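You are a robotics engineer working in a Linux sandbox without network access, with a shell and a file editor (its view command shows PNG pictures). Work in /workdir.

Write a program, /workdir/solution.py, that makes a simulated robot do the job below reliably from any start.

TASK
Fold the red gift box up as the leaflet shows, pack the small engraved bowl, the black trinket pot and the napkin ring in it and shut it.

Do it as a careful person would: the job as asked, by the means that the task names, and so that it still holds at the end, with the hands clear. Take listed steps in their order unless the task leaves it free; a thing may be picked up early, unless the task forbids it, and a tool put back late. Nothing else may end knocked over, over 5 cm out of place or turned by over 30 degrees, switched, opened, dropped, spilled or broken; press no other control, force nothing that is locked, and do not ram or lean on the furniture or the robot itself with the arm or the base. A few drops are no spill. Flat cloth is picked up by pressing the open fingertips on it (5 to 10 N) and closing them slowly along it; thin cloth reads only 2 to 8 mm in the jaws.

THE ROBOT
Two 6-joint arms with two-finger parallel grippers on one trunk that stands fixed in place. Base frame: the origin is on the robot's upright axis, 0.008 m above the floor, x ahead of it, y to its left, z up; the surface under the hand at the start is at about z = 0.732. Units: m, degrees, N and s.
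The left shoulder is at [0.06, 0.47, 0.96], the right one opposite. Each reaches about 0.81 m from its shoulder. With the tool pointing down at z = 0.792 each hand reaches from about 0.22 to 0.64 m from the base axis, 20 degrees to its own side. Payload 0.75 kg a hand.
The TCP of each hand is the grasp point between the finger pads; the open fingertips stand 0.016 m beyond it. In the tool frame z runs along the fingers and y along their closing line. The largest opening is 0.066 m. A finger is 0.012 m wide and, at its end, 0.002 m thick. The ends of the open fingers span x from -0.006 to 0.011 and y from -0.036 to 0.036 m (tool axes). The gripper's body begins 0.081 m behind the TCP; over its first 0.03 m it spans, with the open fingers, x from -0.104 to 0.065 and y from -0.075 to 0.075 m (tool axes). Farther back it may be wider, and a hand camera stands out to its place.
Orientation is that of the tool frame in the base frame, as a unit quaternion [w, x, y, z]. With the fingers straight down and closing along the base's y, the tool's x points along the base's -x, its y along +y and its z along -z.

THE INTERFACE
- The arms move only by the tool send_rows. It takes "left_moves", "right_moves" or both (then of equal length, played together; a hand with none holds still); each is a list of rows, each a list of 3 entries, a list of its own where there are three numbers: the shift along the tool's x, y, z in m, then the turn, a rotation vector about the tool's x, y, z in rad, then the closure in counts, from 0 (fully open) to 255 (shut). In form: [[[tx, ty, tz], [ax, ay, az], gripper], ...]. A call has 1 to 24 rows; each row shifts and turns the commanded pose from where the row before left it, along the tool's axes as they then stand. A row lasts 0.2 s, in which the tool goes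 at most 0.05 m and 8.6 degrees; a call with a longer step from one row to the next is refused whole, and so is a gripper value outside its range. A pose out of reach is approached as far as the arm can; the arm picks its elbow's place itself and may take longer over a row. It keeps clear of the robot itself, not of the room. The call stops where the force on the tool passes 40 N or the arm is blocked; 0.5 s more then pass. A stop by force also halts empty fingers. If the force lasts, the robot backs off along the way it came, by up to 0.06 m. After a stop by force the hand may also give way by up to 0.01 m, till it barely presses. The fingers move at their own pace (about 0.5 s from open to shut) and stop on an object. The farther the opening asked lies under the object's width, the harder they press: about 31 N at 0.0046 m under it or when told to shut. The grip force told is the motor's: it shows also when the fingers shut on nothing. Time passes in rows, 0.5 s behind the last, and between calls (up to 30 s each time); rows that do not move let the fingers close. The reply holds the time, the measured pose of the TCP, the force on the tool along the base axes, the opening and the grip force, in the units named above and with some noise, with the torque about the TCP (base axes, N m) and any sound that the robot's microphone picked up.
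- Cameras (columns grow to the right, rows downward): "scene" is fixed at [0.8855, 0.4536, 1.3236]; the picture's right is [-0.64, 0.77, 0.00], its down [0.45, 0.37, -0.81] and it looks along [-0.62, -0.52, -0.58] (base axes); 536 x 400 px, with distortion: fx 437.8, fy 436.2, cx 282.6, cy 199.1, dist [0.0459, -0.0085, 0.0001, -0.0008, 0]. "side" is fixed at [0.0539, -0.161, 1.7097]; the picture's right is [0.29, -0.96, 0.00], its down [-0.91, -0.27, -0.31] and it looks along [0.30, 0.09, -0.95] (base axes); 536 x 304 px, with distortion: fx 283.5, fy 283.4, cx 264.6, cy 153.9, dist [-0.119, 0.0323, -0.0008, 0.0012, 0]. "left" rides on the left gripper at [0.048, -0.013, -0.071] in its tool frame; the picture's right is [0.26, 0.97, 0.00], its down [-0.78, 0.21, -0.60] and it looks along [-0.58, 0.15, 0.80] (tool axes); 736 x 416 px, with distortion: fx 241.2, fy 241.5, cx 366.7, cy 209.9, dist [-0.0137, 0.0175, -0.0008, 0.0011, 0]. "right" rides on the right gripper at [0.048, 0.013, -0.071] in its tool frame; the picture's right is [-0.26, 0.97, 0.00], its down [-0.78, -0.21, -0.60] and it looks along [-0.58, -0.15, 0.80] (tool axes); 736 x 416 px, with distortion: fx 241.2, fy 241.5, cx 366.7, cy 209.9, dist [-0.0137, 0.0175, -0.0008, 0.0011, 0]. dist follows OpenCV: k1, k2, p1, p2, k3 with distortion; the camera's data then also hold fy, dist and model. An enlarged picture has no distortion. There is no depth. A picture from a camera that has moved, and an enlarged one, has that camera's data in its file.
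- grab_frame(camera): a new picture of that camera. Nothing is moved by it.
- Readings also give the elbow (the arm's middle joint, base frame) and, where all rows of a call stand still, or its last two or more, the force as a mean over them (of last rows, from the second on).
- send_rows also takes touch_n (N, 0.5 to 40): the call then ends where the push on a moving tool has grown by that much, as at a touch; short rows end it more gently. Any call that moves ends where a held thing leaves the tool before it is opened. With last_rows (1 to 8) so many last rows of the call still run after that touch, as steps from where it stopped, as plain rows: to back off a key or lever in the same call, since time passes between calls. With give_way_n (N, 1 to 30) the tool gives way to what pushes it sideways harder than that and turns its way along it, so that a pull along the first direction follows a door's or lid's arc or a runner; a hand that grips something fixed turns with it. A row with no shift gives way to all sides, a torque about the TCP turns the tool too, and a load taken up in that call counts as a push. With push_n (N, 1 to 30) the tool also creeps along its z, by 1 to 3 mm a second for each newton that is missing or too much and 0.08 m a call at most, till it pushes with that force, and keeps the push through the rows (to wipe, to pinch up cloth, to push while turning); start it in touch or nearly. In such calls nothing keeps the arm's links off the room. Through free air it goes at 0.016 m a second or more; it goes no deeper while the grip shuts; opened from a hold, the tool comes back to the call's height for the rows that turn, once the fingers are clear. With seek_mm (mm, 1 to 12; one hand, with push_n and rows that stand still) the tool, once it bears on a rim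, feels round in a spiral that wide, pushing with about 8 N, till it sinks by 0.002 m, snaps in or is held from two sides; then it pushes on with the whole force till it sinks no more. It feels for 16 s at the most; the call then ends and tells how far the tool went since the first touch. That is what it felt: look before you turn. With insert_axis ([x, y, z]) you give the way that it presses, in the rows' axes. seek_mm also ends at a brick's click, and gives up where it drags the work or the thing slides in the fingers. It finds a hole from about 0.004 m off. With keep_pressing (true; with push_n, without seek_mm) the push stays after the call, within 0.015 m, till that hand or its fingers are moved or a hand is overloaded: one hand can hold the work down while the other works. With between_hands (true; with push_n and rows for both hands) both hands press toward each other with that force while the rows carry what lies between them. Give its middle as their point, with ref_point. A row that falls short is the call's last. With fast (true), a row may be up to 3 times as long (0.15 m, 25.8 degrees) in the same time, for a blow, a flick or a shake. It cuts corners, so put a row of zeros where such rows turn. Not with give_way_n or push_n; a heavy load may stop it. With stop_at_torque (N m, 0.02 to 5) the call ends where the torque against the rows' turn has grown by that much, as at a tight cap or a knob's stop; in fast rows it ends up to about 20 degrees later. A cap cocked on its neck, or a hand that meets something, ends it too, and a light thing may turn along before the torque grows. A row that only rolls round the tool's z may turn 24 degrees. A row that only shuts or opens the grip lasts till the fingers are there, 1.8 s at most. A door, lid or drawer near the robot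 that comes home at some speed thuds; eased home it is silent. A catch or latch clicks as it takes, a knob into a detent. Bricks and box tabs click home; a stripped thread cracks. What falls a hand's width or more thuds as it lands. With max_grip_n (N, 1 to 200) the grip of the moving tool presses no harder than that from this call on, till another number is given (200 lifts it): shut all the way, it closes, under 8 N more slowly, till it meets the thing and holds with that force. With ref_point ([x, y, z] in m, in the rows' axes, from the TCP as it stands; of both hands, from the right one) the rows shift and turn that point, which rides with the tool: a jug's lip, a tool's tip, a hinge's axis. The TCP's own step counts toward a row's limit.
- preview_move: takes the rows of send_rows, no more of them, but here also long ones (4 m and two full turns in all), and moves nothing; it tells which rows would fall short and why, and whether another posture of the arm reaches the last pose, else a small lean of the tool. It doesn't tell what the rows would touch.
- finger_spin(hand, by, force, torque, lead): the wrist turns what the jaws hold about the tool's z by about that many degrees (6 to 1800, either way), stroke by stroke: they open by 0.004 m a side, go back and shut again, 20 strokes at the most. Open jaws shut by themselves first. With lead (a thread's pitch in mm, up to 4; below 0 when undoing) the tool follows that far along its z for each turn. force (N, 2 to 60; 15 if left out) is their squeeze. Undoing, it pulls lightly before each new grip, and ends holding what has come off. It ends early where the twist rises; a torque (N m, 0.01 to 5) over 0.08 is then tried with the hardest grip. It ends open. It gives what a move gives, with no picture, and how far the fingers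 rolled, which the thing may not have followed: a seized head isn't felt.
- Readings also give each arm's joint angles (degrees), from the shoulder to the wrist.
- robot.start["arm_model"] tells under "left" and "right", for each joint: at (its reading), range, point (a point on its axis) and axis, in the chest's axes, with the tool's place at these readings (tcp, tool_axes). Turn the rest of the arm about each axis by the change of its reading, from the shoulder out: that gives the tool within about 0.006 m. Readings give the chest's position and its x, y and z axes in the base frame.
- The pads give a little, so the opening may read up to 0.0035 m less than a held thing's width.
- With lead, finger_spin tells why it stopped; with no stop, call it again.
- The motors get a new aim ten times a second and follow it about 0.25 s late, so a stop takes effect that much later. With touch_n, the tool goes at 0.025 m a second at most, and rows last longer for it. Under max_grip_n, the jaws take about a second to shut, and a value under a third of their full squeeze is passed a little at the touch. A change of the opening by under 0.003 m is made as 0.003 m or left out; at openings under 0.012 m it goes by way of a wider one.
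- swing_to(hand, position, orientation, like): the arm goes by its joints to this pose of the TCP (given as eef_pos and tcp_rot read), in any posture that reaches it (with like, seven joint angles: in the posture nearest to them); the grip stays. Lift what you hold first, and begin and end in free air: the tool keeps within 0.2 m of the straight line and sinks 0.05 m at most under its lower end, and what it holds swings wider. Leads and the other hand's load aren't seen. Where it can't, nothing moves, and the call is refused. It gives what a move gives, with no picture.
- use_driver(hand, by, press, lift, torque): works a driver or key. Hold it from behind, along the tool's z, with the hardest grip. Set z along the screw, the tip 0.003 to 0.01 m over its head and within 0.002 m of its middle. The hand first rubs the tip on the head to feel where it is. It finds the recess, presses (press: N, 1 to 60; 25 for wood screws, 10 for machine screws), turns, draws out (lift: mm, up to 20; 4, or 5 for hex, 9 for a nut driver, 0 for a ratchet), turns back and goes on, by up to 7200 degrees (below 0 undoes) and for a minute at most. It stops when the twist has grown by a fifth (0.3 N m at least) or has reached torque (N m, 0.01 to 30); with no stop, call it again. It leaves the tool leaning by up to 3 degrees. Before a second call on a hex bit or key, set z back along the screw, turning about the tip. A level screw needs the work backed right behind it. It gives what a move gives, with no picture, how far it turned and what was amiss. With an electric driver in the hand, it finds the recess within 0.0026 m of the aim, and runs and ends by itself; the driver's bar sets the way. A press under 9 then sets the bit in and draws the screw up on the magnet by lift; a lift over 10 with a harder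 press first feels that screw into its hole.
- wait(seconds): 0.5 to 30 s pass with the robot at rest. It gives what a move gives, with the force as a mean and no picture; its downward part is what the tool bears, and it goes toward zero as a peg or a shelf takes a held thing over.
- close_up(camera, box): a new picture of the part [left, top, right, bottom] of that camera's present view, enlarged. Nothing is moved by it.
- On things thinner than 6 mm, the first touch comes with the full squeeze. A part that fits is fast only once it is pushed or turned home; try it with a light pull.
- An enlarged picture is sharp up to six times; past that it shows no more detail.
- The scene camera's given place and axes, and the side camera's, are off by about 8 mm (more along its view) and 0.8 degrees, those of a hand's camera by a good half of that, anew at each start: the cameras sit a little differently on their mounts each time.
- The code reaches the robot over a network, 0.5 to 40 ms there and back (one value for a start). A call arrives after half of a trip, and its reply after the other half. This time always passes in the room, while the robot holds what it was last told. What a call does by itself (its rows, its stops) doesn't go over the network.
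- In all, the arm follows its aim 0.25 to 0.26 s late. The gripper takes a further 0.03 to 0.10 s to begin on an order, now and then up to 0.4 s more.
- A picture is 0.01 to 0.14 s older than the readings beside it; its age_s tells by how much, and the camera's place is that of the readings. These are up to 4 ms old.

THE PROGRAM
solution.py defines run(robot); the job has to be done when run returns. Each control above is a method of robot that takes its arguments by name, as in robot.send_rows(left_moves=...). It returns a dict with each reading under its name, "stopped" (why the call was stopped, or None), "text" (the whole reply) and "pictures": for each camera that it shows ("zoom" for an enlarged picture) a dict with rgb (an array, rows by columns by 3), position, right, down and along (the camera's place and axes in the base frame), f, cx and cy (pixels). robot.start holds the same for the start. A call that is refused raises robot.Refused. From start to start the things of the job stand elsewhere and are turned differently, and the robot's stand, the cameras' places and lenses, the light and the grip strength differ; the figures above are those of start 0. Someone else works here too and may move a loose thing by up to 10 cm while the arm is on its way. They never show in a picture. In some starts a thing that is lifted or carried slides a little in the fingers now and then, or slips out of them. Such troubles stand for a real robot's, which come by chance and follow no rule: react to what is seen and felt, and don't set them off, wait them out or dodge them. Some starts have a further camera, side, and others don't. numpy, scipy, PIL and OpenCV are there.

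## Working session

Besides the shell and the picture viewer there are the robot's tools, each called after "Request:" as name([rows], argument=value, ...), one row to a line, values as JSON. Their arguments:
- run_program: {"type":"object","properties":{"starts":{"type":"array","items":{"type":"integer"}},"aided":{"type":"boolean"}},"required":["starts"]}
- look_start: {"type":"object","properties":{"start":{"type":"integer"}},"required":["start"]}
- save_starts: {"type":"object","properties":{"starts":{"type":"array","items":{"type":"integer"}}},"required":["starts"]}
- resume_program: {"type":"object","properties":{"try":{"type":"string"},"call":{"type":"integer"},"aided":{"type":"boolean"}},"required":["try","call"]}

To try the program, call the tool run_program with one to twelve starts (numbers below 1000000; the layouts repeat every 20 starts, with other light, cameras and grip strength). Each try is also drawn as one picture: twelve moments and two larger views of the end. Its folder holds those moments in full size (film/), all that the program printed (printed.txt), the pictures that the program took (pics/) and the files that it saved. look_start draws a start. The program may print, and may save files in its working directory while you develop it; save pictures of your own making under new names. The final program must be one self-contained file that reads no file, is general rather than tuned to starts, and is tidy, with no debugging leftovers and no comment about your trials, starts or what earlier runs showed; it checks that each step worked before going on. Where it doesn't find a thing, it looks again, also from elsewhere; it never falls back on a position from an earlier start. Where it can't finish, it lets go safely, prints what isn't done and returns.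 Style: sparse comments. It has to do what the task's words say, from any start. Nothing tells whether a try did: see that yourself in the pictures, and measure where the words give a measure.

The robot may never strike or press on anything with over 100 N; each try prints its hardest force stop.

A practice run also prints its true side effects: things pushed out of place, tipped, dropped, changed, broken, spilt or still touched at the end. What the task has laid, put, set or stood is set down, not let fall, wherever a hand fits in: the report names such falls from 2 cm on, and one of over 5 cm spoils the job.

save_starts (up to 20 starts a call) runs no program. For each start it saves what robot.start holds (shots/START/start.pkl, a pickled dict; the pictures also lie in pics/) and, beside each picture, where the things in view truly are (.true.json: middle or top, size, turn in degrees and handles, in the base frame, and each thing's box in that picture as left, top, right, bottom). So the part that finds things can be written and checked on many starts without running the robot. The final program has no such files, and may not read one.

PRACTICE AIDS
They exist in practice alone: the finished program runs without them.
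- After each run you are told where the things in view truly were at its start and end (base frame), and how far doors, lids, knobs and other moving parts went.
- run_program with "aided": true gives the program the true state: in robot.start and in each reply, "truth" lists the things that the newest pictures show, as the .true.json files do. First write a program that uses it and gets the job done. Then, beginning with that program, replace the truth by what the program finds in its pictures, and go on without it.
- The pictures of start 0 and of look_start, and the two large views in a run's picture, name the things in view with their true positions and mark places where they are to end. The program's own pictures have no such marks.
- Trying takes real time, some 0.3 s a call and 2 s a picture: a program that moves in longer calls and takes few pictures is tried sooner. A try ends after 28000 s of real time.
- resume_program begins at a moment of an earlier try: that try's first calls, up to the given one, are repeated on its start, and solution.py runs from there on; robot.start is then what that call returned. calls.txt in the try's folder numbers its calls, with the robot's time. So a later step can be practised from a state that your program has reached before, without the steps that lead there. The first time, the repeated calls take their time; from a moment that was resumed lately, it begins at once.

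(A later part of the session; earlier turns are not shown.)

Request:
run_program(starts=[11], aided=true)

```text
start 11: the program ran to its end; ended at 175 s after 39 calls; force stops 0; side effects: none; picture: runs/031_start11/film.png
truly, at the start (base frame, m): red gift box middle [0.422, 0.003, 0.742], turned -14.0 degrees; small engraved bowl middle [0.322, -0.313, 0.752], turned -149.0 degrees; red gift box inside top [0.422, 0.005, 0.744], turned -14.0 degrees; black trinket pot middle [0.232, -0.185, 0.752], turned -84.0 degrees; napkin ring middle [0.5, -0.292, 0.753], turned -84.0 degrees; red gift box left side middle [0.303, 0.034, 0.742], turned to 0.0 degrees (shut 90.0, open 0.0); red gift box left front ear middle [0.275, -0.075, 0.742], turned to -0.0 degrees (shut 90.0, open 0.0); red gift box inner wall middle [0.379, -0.164, 0.742], turned to -0.0 degrees (shut 90.0, open 0.0); red gift box left back ear middle [0.331, 0.143, 0.742], turned to 0.0 degrees (shut 90.0, open 0.0); red gift box front wall middle [0.394, -0.106, 0.742], turned to -0.0 degrees (shut 90.0, open 0.0); red gift box wall top middle [0.387, -0.135, 0.742], turned to -0.0 degrees (shut 90.0, open 0.0); red gift box back wall middle [0.45, 0.113, 0.742], turned to -0.0 degrees (shut 90.0, open 0.0); red gift box left lid wing middle [0.368, 0.249, 0.742], turned to 0.0 degrees (shut 90.0, open 0.0); red gift box right front ear middle [0.513, -0.136, 0.742], turned to -0.0 degrees (shut 90.0, open 0.0); red gift box right side middle [0.541, -0.027, 0.742], turned to 0.0 degrees (shut 90.0, open 0.0); red gift box lid middle [0.477, 0.218, 0.742], turned to 0.0 degrees (shut 90.0, open 0.0)
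truly, at the end (base frame, m): red gift box middle [0.404, 0.058, 0.742], turned -5.0 degrees; small engraved bowl middle [0.322, -0.313, 0.752], turned -149.0 degrees; red gift box inside top [0.404, 0.06, 0.744], turned -5.0 degrees; black trinket pot middle [0.232, -0.185, 0.752], turned -84.0 degrees; napkin ring middle [0.5, -0.292, 0.753], turned -84.0 degrees; red gift box left lid wing middle [0.313, 0.292, 0.742], turned to 0.0 degrees (shut 90.0, open 0.0); red gift box lid middle [0.425, 0.278, 0.742], turned to 0.0 degrees (shut 90.0, open 0.0); red gift box lid flap middle [0.434, 0.381, 0.742], turned to 0.0 degrees (shut 90.0, open 0.0); red gift box left back ear middle [0.292, 0.182, 0.742], turned to 0.0 degrees (shut 90.0, open 0.0); red gift box back wall middle [0.415, 0.171, 0.742], turned to -0.0 degrees (shut 90.0, open 0.0); red gift box inner wall middle [0.388, -0.114, 0.742], turned to -0.0 degrees (shut 90.0, open 0.0); red gift box right lid wing middle [0.537, 0.271, 0.742], turned to 0.0 degrees (shut 90.0, open 0.0); red gift box left side middle [0.282, 0.07, 0.742], turned to 0.0 degrees (shut 90.0, open 0.0); red gift box wall top middle [0.391, -0.084, 0.742], turned to 0.1 degrees (shut 90.0, open 0.0); red gift box left front ear middle [0.271, -0.043, 0.742], turned to 0.0 degrees (shut 90.0, open 0.0); red gift box front wall middle [0.394, -0.055, 0.742], turned to 0.0 degrees (shut 90.0, open 0.0)
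truly, parts that move: red gift box left side turns from 90 (shut) to 0 (open) degrees: 0 at the start, 0 to 0 on the way, 0 at the end; red gift box left front ear turns from 90 (shut) to 0 (open) degrees: -0 at the start, -0 to -0 on the way, 0 at the end; red gift box inner wall turns from 90 (shut) to 0 (open) degrees: -0 at the start, -0 to -0 on the way, -0 at the end; red gift box left back ear turns from 90 (shut) to 0 (open) degrees: 0 at the start, 0 to 0 on the way, 0 at the end; red gift box front wall turns from 90 (shut) to 0 (open) degrees: -0 at the start, -0 to -0 on the way, 0 at the end; red gift box wall top turns from 90 (shut) to 0 (open) degrees: -0 at the start, -0 to 0.1 on the way, 0.1 at the end; red gift box back wall turns from 90 (shut) to 0 (open) degrees: -0 at the start, -0 to -0 on the way, -0 at the end; red gift box left lid wing turns from 90 (shut) to 0 (open) degrees: 0 at the start, 0 to 0 on the way, 0 at the end
dwell 5 0.0
dwell 10 0.0
dwell 30 0.0
dwell 30 0.0
```

```bash
cd /workdir && ls && cat b && wc -l src/*.py tools/*.py && cat src/dev.py src/x.py
```

```text
b
build.py
pics
runs
shots
solution.py
src
start0
tools
#!/bin/sh
cd /workdir && python3 build.py a_geom b_model c_vision d_arm e_track g_hands dev x && python3 tools/dry.py "$@"
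  101 src/a_geom.py
   86 src/b_model.py
   42 src/c_vision.py
  166 src/d_arm.py
  109 src/dev.py
   49 src/e0.py
   62 src/e1.py
   19 src/e2.py
  188 src/e_track.py
  168 src/g_hands.py
   16 src/x.py
   19 tools/cal1.py
   31 tools/cal2.py
   14 tools/cal3.py
   65 tools/dry.py
   51 tools/flatfit.py
   26 tools/lag.py
   23 tools/lag2.py
   23 tools/lay.py
   12 tools/mont.py
   15 tools/plot.py
   20 tools/top.py
   16 tools/top2.py
 1321 total
from g_hands import *  # BUILD-DROP
import pickle
np.set_printoptions(precision=1, suppress=True, linewidth=200)
DOWN=np.diag([-1.,1,-1])
SHORT={'front wall':'F','wall top':'T','inner wall':'I','back wall':'B','lid':'L','lid flap':'K','left side':'nS','right side':'fS','left front ear':'nFE','right front ear':'fFE','left back ear':'nBE','right back ear':'fBE','left lid wing':'nW','right lid wing':'fW'}
def tdict(truth): return {x['name'].replace('red gift box','').strip():x for x in truth}
def trueframe(truth):
    T=tdict(truth)
    return pose(turn(Z,T['']['yaw']),T['']['centre'])
def tstr(truth,all=False):
    T=tdict(truth or [])
    s=' '.join(f"{SHORT[k]}={x['now']:.0f}" for k,x in T.items() if k in SHORT and (all or abs(x['now'])>0.5))
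    if '' in T: s+=f" box{[round(c*1000) for c in T['']['centre']]} y{T['']['yaw']:.0f} t{T['']['tilt']}"
    return s
class Dev(Hands):
    n=0
    dry=False
    def say(s,tag,*arms):
        if s.dry: return
        out=''
        for a in arms:
            P=inv(s.frame)@a.pose; G=inv(s.frame)@a.goal
            out+=f" {a.hand[0]} tip{(apply(P,TIP+getattr(a,'side',0)*a.width/2*Y)*1000)} err{(apply(P,TIP)-apply(G,TIP))*1000} F{a.felt} w{a.width*1000:.1f}"
        print(tag,out.replace('  ',' '),'|',tstr(s.reply.get('truth')),flush=True)
    def snap(s,tag,p=(0,0,0),size=0.3,cam='scene'):
        if s.dry: return
        if cam in HANDS: sh=s.shot(cam)
        else:
            v=View(s.robot.start['pictures'][cam]) if not hasattr(s,'views') else s.views[cam]
            c=apply(inv(v.read),apply(s.frame,[p])); px=v.pixels(c)[0]; w=size/c[0,2]*v.f[0]/2; h=w*v.height/v.width
            x0=min(max(0,px[0]-w),v.width-2*w); y0=min(max(0,px[1]-h),v.height-2*h)
            sh=s.shot(cam,[int(x0),int(y0),int(x0+2*w),int(y0+2*h)])
        im=sh.view.rgb[...,::-1].copy(); cv2.putText(im,str(tag),(5,22),0,.7,(0,255,255),2)
        cv2.imwrite(f's{s.n:03d}.jpg',im); s.n+=1
        return sh
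    def note(s,tag,*arms): s.say(tag,*arms)
    def see(s):
        T=tdict(s.reply['truth'])
        if '' in T:
            s.frame=s.gauge@trueframe(s.reply['truth']); s.frame[2,3]=s.z0
        for k,x in T.items():
            if k in LONG: s.angles[LONG[k]]=x['now']
    def keep(s,name):
        if s.dry: return
        d={k:v for k,v in s.__dict__.items() if k not in('robot','last_picture','reply','left','right')}; d['truth']=s.reply.get('truth')
        pickle.dump(freeze(d),open(name+'.pkl','wb')); print('KEEP',name,s.robot.calls)
    def B(s,T): return s.frame@T
    def calib(s):
        s.frame=trueframe(s.robot.start['truth']); c=s.frame[:3,3]; shots=[]
        for h,a in s.arms.items(): a.seen_mount=fit_fingers(View(s.robot.start['pictures'][h]),a); a.mount=a.nominal_mount@twist(a.seen_mount[0])
        for a,sg in((s.left,1),(s.right,-1)): s.swing(a,pose(turn(Z,-45*sg)@DOWN,[0.3,0.3*sg,0.98]))
        for a,sg in((s.right,-1),(s.left,1)):
            for yaw,lean,dy,hz in ((-90,20,.16,.2),(-30,15,.06,.2),(20,15,.1,.16),(-140,15,.08,.15),(-70,35,.1,.12),(-60,0,.15,.16)):
                p=c+[-0.02,sg*dy,hz]; d=unit((p-a.shoulder)*[1,1,0])
                for extra in range(0,60,5):
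                    T=pose(turn(np.cross(d,Z),lean+extra)@turn(Z,yaw*sg)@DOWN,p)
                    q,ok=a.joints(T)
                    if ok and q[2]>30: break
                s.go(a,Step(T,speed=.04),Step(),Step()); shots.append(s.shot(a.hand))
            s.go(a,Step(pose(turn(Z,-45*sg)@DOWN,[0.3,0.3*sg,0.95]),speed=.04))
        s.frame,err=calibrate(shots,s.arms,s.frame,{})
        print('cal',np.round(err*10),s.frame[:3,3]*1000,s.left.offsets,s.right.offsets)
        s.gauge=s.frame@inv(trueframe(s.robot.start['truth'])); s.z0=s.frame[2,3]; s.angles={k:0. for k in FOLDS}; s.views={k:View(p) for k,p in s.robot.start['pictures'].items()}
        #print('mounts',[((inv(a.nominal_mount)@a.mount)[:3,3]*1000,a.seen_mount[0][:3]*1000) for a in s.arms.values()])
    def resync(s,*arms):
        for a in arms:
            a.command=read_pose(s.reply,a.hand); a.aim=a.q.copy(); a.lead=np.zeros(6); a.press=np.zeros(3)
    def home(s,*arms):
        for a in arms or (s.left,s.right):
            sg=1 if a is s.left else -1
            s.swing(a,pose(turn(Z,-45*sg)@DOWN,[0.3,0.3*sg,0.98]))
def tipsnap(s,a,tag,side=1,half=62):
    if s.dry: return
    px=s.views[a.hand].pixels(apply(inv(a.mount),[[.0025,side*a.width/2,.016]]))[0]; h=half*416/736
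    sh=s.shot(a.hand,[int(px[0]-half),int(px[1]-h),int(px[0]+half),int(px[1]+h)]); im=np.clip(255*(sh.view.rgb[...,::-1]/255.)**.7,0,255).astype('uint8').copy()
    cv2.putText(im,str(tag),(5,32),0,1.1,(0,255,255),2); cv2.imwrite(f's{s.n:03d}.jpg',im); s.n+=1

def ang(s,k):
    T=tdict(s.reply.get('truth') or []); n=[a for a,b in SHORT.items() if b==k][0]
    return T[n]['now'] if n in T else -1

LONG={'front wall':'front','wall top':'top','inner wall':'inner','back wall':'back','lid':'lid','lid flap':'tuck','left side':'near_side','right side':'far_side','left front ear':'near_front_ear','right front ear':'far_front_ear','left back ear':'near_back_ear','right back ear':'far_back_ear','left lid wing':'near_wing','right lid wing':'far_wing'}
class Counted:
    def __init__(s,r,n=0): s.r=r; s.calls=n; s.start=r.start; s.Refused=r.Refused
    def __getattr__(s,k):
        f=getattr(s.r,k)
        def g(**a): s.calls+=1; return f(**a)
        return g
def freeze(o):
    if type(o).__name__ in('Arm','Chain','View','Shot'): return ('OBJ',type(o).__name__,freeze(o.__dict__))
    if isinstance(o,dict): return {k:freeze(v) for k,v in o.items()}
    return o
def thaw(o):
    if isinstance(o,tuple) and len(o)==3 and isinstance(o[0],str) and o[0]=='OBJ':
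        c=globals()[o[1]]; x=c.__new__(c); x.__dict__.update(thaw(o[2])); return x
    if isinstance(o,dict): return {k:thaw(v) for k,v in o.items()}
    return o
def begin(robot,path=None,n=0,cls=None):
    cls=cls or Dev
    if getattr(robot,'dry',False):
        s=robot.s=cls(robot); s.dry=True; s.frame=trueframe(robot.start['truth']); s.gauge=np.eye(4); s.z0=s.frame[2,3]; s.angles={k:0. for k in FOLDS}
        for a,sg in((s.left,1),(s.right,-1)): s.swing(a,pose(turn(Z,-45*sg)@DOWN,[0.3,0.3*sg,0.95]))
        return s
    if not path:
        s=cls(Counted(robot)); s.calib(); s.took(s.robot.wait(seconds=.5)); s.shot('side'); s.reply=dict(s.reply,truth=s.last_picture['truth']); return s
    import glob
    s=cls.__new__(cls); s.__dict__.update(thaw(pickle.load(open(glob.glob('/workdir/runs/'+path+'.pkl')[0],'rb')))); s.robot=Counted(robot,n); s.reply=dict(robot.start); s.reply.setdefault('truth',s.truth); s.n=0
    s.left,s.right=s.arms['left'],s.arms['right']
    return s
def drag(s,x,y,yaw):
    s.drag(s.gauge@pose(turn(Z,yaw),[x,y,0])@pose(None,Z*(inv(s.gauge)@s.frame)[2,3])); s.see(); s.say('moved')
def dwell(s,t,k):
    s.took(s.robot.wait(seconds=t)); print('dwell',t,ang(s,k))
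def run(robot):
    s=begin(robot); L,R=s.left,s.right; 
    drag(s,.395,.07,0); s.park(L); s.keep('a')
    s.hold(R,(40,-55),(0,-28)); s.see(); s.say('hold',R); L.side=1
    s.lift_flap(L,'near_side',.03,WALL); s.see(); s.say('set')
    back=s.sweep_flap(L,'near_side',.03,WALL,max(8,s.angles['near_side']-3),150); s.say('top',L,R); s.snap('top',size=.5)
    for t in (0,5,10,30,30):
        if t: dwell(s,t,'nS')
        s.braced(L,[Step(T,force=np.zeros(3),speed=.01) for T in back[:-4]]); s.say(f'back{t}')
        s.braced(L,[Step(T,speed=.01) for T in back[-5::-1]]+[Step(force=np.array([2,0,-4.]))])
    s.braced(L,[Step(T,force=np.zeros(3),speed=.01) for T in back[:-4]]); s.snap('end',size=.5)
    s.park(L); s.let_go(R); s.park(R); s.see(); s.say('end'); s.keep('b')
```

```bash
cd /workdir && cat src/a_geom.py src/b_model.py src/c_vision.py src/d_arm.py
```

```text
import math

import cv2
import numpy as np
from scipy.spatial.transform import Rotation

HANDS = ("left", "right")
X, Y, Z = np.eye(3)


def unit(v):
    v = np.asarray(v, float)
    return v / np.linalg.norm(v)


def rot(w):
    return cv2.Rodrigues(np.asarray(w, float))[0]


def rotvec(R):
    return Rotation.from_matrix(R).as_rotvec()


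def turn(axis, degrees):
    return rot(np.asarray(axis, float) * math.radians(degrees))


def pose(R=None, p=(0, 0, 0)):
    T = np.eye(4)
    if R is not None:
        T[:3, :3] = R
    T[:3, 3] = p
    return T


def inv(T):
    return pose(T[:3, :3].T, -T[:3, :3].T @ T[:3, 3])


def apply(T, points):
    return np.asarray(points, float) @ T[:3, :3].T + T[:3, 3]


def twist(x):
    return pose(rot(x[3:6]), x[:3])


def about(point, axis, degrees):
    R = turn(axis, degrees)
    return pose(R, point - R @ point)


def between(A, B, s):
    R = A[:3, :3] @ rot(s * rotvec(A[:3, :3].T @ B[:3, :3]))
    return pose(R, A[:3, 3] + s * (B[:3, 3] - A[:3, 3]))


def gap(A, B):
    """Distance (m) and angle (degrees) between two poses."""
    return (np.linalg.norm(A[:3, 3] - B[:3, 3]),
            math.degrees(np.linalg.norm(rotvec(A[:3, :3].T @ B[:3, :3]))))


class Chain:
    """Kinematics of one arm in the base frame; angles in degrees."""

    def __init__(self, model, chest):
        real = [i for i, a in enumerate(model["axis"]) if np.linalg.norm(a) > 0.5]
        self.real = real
        self.at = np.array(model["at"], float)[real]
        self.range = np.array(model["range"], float)[real]
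        self.point = np.array(model["point"], float)[real] + chest
        self.axis = np.array([unit(model["axis"][i]) for i in real])
        U, _, V = np.linalg.svd(np.array(model["tool_axes"], float).T)
        self.tool = pose(U @ V, np.array(model["tcp"]) + chest)

    def links(self, q):
        T, points, axes = np.eye(4), [], []
        for p, a, d in zip(self.point, self.axis, q - self.at):
            points.append(T[:3, :3] @ p + T[:3, 3])
            axes.append(T[:3, :3] @ a)
            T = T @ about(p, a, d)
        return T @ self.tool, np.array(points), np.array(axes)

    def fk(self, q):
        return self.links(q)[0]

    def jacobian(self, q):
        T, points, axes = self.links(q)
        return T, np.vstack([np.cross(axes, T[:3, 3] - points).T, axes.T])

    def ik(self, goal, q):
        q = np.array(q, float)
        for _ in range(40):
            T, J = self.jacobian(q)
            e = np.r_[goal[:3, 3] - T[:3, 3], rotvec(goal[:3, :3] @ T[:3, :3].T)]
            if np.abs(e).max() < 2e-5:
                return q, True
            step = np.degrees(np.linalg.solve(J.T @ J + 1e-5 * np.eye(6), J.T @ e))
            q = np.clip(q + step * min(1.0, 20 / np.abs(step).max()), *self.range.T)
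        return q, False
from a_geom import *  # BUILD-DROP


# The blank in its own frame: x toward the far side wall, y toward the lid, z up, origin mid-floor.
CARD = 0.0032
HALF_X, HALF_Y, WALL = 0.0965, 0.0865, 0.0532


def mirrored(half):
    return half + [(-x, y) for x, y in reversed(half)]


def blank_panels():
    """name: (parent, hinge point, hinge axis, outline); outlines in mm."""
    panels = {
        "floor": (None, (0, 0), X, mirrored([(96.5, -86.5), (96.5, 86.5)])),
        "front": ("floor", (0, -86.5), -X, mirrored([(96.5, -86.5), (98, -93), (98, -139.7)])),
        "top": ("front", (0, -139.7), -X, mirrored([(93.4, -139.7), (93.2, -146.3)])),
        "inner": ("top", (0, -146.3), -X, mirrored(
            [(93.2, -146.3), (90.3, -195.8), (70.7, -195.8), (68.2, -198.7), (37.9, -198.7), (35, -195.8)])),
        "back": ("floor", (0, 86.5), X, mirrored([(97, 86.5), (97, 139.7)])),
        "lid": ("back", (0, 139.7), X, mirrored(
            [(93.7, 139.7), (93.7, 145.3), (92, 145.3), (92, 296), (93.7, 296), (93.7, 303.2)])),
        "tuck": ("lid", (0, 303.2), X, mirrored([(88, 303.2), (76.3, 347.6)])),
    }
    for tag, s in (("far", 1), ("near", -1)):
        def flip(points, t=1):
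            return [(s * x, t * y) for x, y in points]
        ear = [(100, 83.2), (100, 142.2), (137.3, 142.2), (147.6, 122.4), (147.6, 83.2)]
        wing = [(92, 145.3), (101.6, 146.7), (110.2, 152.2), (120, 162.8), (129, 176.4), (138, 194.5),
                (138, 277.7), (93.7, 296), (92, 296)]
        side = [(96.5, -83.2), (149.7, -83.2), (149.7, 83.2), (96.5, 83.2)]
        panels[tag + "_side"] = ("floor", (s * 96.5, 0), -s * Y, flip(side))
        panels[tag + "_front_ear"] = (tag + "_side", (0, -83.2), -X, flip(ear, -1))
        panels[tag + "_back_ear"] = (tag + "_side", (0, 83.2), X, flip(ear))
        panels[tag + "_wing"] = ("lid", (s * 92, 0), -s * Y, flip(wing))
    return {k: (parent, np.array([*hinge, 0.0]) / 1000, axis, np.array(outline, float) / 1000)
            for k, (parent, hinge, axis, outline) in panels.items()}


PANELS = blank_panels()
NAMES = list(PANELS)
FOLDS = NAMES[1:]
SLOTS = [np.array([(s * 35, -82.5), (s * 71.6, -82.5), (s * 71.6, -77.5), (s * 35, -77.5)]) / 1000 for s in (1, -1)]


def inside(polygon, points):
    x, y = points[:, :1], points[:, 1:2]
    (x0, y0), (x1, y1) = polygon.T, np.roll(polygon, -1, 0).T
    crosses = ((y0 > y) != (y1 > y)) & (x < x0 + (y - y0) * (x1 - x0) / (y1 - y0 + 1e-12))
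    return crosses.sum(1) % 2 == 1


def cut_samples(step=0.004):
    """Points along the cut edges of the flat blank: panel number, point, outward normal."""
    owner, points, normals = [], [], []
    rings = [(i, PANELS[k][3], 1) for i, k in enumerate(NAMES)] + [(0, s, -1) for s in SLOTS]
    for i, ring, sense in rings:
        for a, b in zip(ring, np.roll(ring, -1, 0)):
            count = int(np.linalg.norm(b - a) / step)
            if count < 2:
                continue
            p = a + (b - a) * ((np.arange(count) + 0.5) / count)[:, None]
            n = unit([b[1] - a[1], a[0] - b[0]])
            if inside(ring, p[:1] + 1e-4 * n)[0] == (sense > 0):
                n = -n
            joined = np.zeros(count, bool)
            for j, k in enumerate(NAMES):
                if j != i:
                    joined |= inside(PANELS[k][3], p + 5e-4 * n)
            for q in p[~joined]:
                owner.append(i)
                points.append([*q, 0.0])
                normals.append([*n, 0.0])
    return np.array(owner), np.array(points), np.array(normals)


CUT_OWNER, CUT_POINT, CUT_NORMAL = cut_samples()


def panel_poses(frame, angles):
    poses = {"floor": frame}
    for k in FOLDS:
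        parent, hinge, axis, _ = PANELS[k]
        poses[k] = poses[parent] @ about(hinge, axis, angles.get(k, 0.0))
    return poses
from b_model import *  # BUILD-DROP


class View:
    """One picture with its lens and the camera pose that was read with it."""

    def __init__(self, picture):
        self.rgb = picture["rgb"]
        self.height, self.width = self.rgb.shape[:2]
        self.f = np.array([picture["f"], picture.get("fy", picture["f"])])
        self.centre = np.array([picture["cx"], picture["cy"]])
        self.dist = np.array(picture.get("dist", np.zeros(5)), float)
        U, _, V = np.linalg.svd(np.array([picture["right"], picture["down"], picture["along"]]).T)
        self.read = pose(U @ V, picture["position"])
        self.smooth = cv2.GaussianBlur(self.rgb.astype(np.float32), (0, 0), 0.8)
        r, g, b = np.moveaxis(self.smooth, 2, 0)
        self.redness = r - np.maximum(g, b)

    def pixels(self, points):
        """Pixels of points given in the camera's frame."""
        p = points[:, :2] / np.maximum(points[:, 2:], 1e-3)
        x, y = p.T
        r2 = np.minimum(x * x + y * y, 4.0)
        k1, k2, p1, p2, k3 = self.dist
        radial = 1 + r2 * (k1 + r2 * (k2 + r2 * k3))
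        bent = np.c_[x * radial + 2 * p1 * x * y + p2 * (r2 + 2 * x * x),
                     y * radial + p1 * (r2 + 2 * y * y) + 2 * p2 * x * y]
        return bent * self.f + self.centre

    def rays(self, pixels):
        K = np.array([[self.f[0], 0, self.centre[0]], [0, self.f[1], self.centre[1]], [0, 0, 1]])
        p = cv2.undistortPoints(np.asarray(pixels, np.float64).reshape(-1, 1, 2), K, self.dist)[:, 0]
        return np.c_[p, np.ones(len(p))]

    def within(self, pixels, margin=2):
        x, y = pixels[..., 0], pixels[..., 1]
        return (x > margin) & (y > margin) & (x < self.width - 1 - margin) & (y < self.height - 1 - margin)


def sample(image, pixels):
    pixels = pixels.astype(np.float32)
    return cv2.remap(image, pixels[..., 0], pixels[..., 1], cv2.INTER_LINEAR, borderMode=cv2.BORDER_REPLICATE)
from c_vision import *  # BUILD-DROP


TIP = np.array([0.0025, 0.0, 0.016])
OPEN = 0.066
WRIST, REACH = 0.2, 0.56
# Per joint: stiffness (N m per degree), friction's play (degrees), and play and sag per N m of weight borne.
STIFFNESS = np.array([3.0, 4.2, 3.5, 0.6, 0.8, 0.5])
PLAY = np.array([0.165, 0.46, 0.39, 0.17, 0.21, 0.22])
LOADED_PLAY = np.array([0, 0.1, 0, 0, 0, 0])
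SAG = np.array([0, 0.21, 0.08, 0.5, 0.3, 0])


class Failed(Exception):
    pass


def tool(tip, along, jaw, offset=0.0):
    """Tool pose with the fingers along `along`, closing along `jaw`, and the tip point `offset` up the jaw at `tip`."""
    z = unit(along)
    y = unit(jaw - z * (np.asarray(jaw) @ z))
    R = np.c_[np.cross(y, z), y, z]
    return pose(R, np.asarray(tip) - R @ (TIP + offset * Y))


def read_pose(reply, hand):
    w, x, y, z = reply[hand + "_tcp_rot"]
    return pose(Rotation.from_quat([x, y, z, w]).as_matrix(), reply[hand + "_eef_pos"])


class Arm:
    """One arm: the motors' readings, their calibration and the pose last commanded."""

    def __init__(self, start, hand):
        self.hand = hand
        self.chain = Chain(start["arm_model"][hand], np.array(start["chest position"]))
        self.shoulder = self.chain.point[1]
        self.offsets = np.zeros(6)
        self.nominal_mount = inv(self.chain.tool) @ View(start["pictures"][hand]).read
        self.mount = self.nominal_mount.copy()
        self.update(start)
        self.command = read_pose(start, hand)
        self.aim = self.q.copy()
        self.lead = np.zeros(6)
        self.opening = OPEN
        self.press = np.zeros(3)
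        self.weight = np.zeros(3)

    def update(self, reply):
        joints = np.array(reply[self.hand + "_joint angles"], float)[self.chain.real]
        self.q = self.chain.ik(read_pose(reply, self.hand), joints)[0]
        self.width = reply[self.hand + "_width"]
        self.force = np.array(reply[self.hand + "_force"])

    @property
    def pose(self):
        return self.chain.fk(self.q + self.offsets)

    @property
    def goal(self):
        return self.chain.fk(self.aim + self.offsets)

    def joints(self, T, seed=None):
        q, ok = self.chain.ik(T, (self.aim if seed is None else seed) + self.offsets)
        return q - self.offsets, ok and q[2] > 17

    def loads(self, q):
        """Joint torques from the arm's weight, and per newton pushed at the fingertip."""
        T, points, axes = self.chain.links(q)
        elbow, wrist = points[2], points[4]
        masses = [(1, 0.8, 0.7 * elbow + 0.3 * points[1]), (2, 0.32, 0.65 * elbow + 0.35 * wrist),
                  (3, 0.41, 0.15 * elbow + 0.85 * wrist), (4, 0.12, wrist + 0.045 * T[:3, 2]),
                  (5, 0.6, apply(T, [-0.012, 0, -0.1]))]
        weight = sum(9.81 * mass * (np.cross(Z, place - points) * axes).sum(1) * (np.arange(6) <= link)
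                     for link, mass, place in masses)
        return weight, np.cross(axes, apply(T, TIP) - points)

    def lead_to(self, T, force):
        """The command that brings the tool to T, each joint led through its friction, and presses with `force`."""
        q, ok = self.joints(T)
        if not ok:
            raise Failed(f"the {self.hand} arm can't reach {np.round(T[:3, 3], 3)}")
        self.lead = np.clip(self.lead + (q - self.aim) / 0.08, -1, 1)
        self.aim = q
        weight, levers = self.loads(q)
        return self.chain.fk(q + self.lead * (PLAY + LOADED_PLAY * np.abs(weight)) - SAG * weight
                             + levers @ force / STIFFNESS)

    @property
    def felt(self):
        """The force that the fingertip exerts, from how far the joints trail their command."""
        weight, levers = self.loads(self.q)
        trail = self.chain.ik(self.command, self.q)[0] - self.q + SAG * weight
        play = PLAY + LOADED_PLAY * np.abs(weight)
        return np.linalg.lstsq(levers / (STIFFNESS * play)[:, None], trail / play, rcond=None)[0]


class Step:
    """A waypoint of one hand; what is left out stays as it was."""

    def __init__(self, T=None, opening=None, force=None, speed=0.025):
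        self.T, self.opening, self.force, self.speed = T, opening, force, speed


class Mover:
    def __init__(self, robot):
        self.robot = robot
        self.arms = {hand: Arm(robot.start, hand) for hand in HANDS}
        self.left, self.right = self.arms.values()

    def took(self, reply):
        self.reply = reply
        for arm in self.arms.values():
            arm.update(reply)
        return reply

    def swing(self, arm, T):
        q, _ = arm.joints(T, arm.q)
        command = arm.chain.fk(q)
        x, y, z, w = Rotation.from_matrix(command[:3, :3]).as_quat()
        like = np.zeros(7)
        like[arm.chain.real] = q
        self.took(self.robot.swing_to(hand=arm.hand, position=command[:3, 3].tolist(), orientation=[w, x, y, z],
                                      like=like.tolist()))
        arm.command, arm.aim, arm.lead, arm.press = command, arm.q.copy(), np.zeros(6), np.zeros(3)

    def play(self, plans, **options):
        """Run the hands through their lists of steps, side by side."""
        rows = {arm: [] for arm in plans}
        for i in range(max(map(len, plans.values()))):
            legs = {}
            for arm, steps in plans.items():
                step = steps[i] if i < len(steps) else Step()
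                start = arm.goal
                legs[arm] = (start, start if step.T is None else step.T, arm.opening,
                             arm.opening if step.opening is None else step.opening, arm.press,
                             arm.press if step.force is None else np.asarray(step.force, float), step.speed)
            count = max(max(1, math.ceil(gap(a, b)[0] / speed), math.ceil(gap(a, b)[1] / min(7, 500 * speed)))
                        for a, b, *_, speed in legs.values())
            for s in np.arange(1, count + 1) / count:
                commands = {}
                for arm, (a, b, open0, open1, press0, press1, _) in legs.items():
                    arm.opening, arm.press = open0 + s * (open1 - open0), press0 + s * (press1 - press0)
                    commands[arm] = arm.lead_to(between(a, b, s), arm.press)
                parts = max(math.ceil(max(gap(arm.command, c)[0] / 0.049, gap(arm.command, c)[1] / 8.4, 1e-9))
                            for arm, c in commands.items())
                for arm, c in commands.items():
                    for k in range(parts):
                        there = between(arm.command, c, 1 / (parts - k))
                        row = inv(arm.command) @ there
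                        rows[arm].append([row[:3, 3].tolist(), rotvec(row[:3, :3]).tolist(),
                                          int(round(255 * (1 - arm.opening / OPEN)))])
                        arm.command = there
        for i in range(0, len(next(iter(rows.values()))), 24):
            reply = self.took(self.robot.send_rows(**{arm.hand + "_moves": r[i:i + 24] for arm, r in rows.items()},
                                                   **options))
            if reply["stopped"] or "out of reach" in reply["text"]:
                raise Failed(reply["stopped"] or reply["text"])

    def go(self, arm, *steps, **options):
        self.play({arm: [s if isinstance(s, Step) else Step(s) for s in steps]}, **options)

    def shot(self, camera, box=None):
        reply = self.robot.close_up(camera=camera, box=box) if box else self.robot.grab_frame(camera=camera)
        self.last_picture = reply
        return Shot(next(iter(reply["pictures"].values())), camera, self.arms.get(camera))
```

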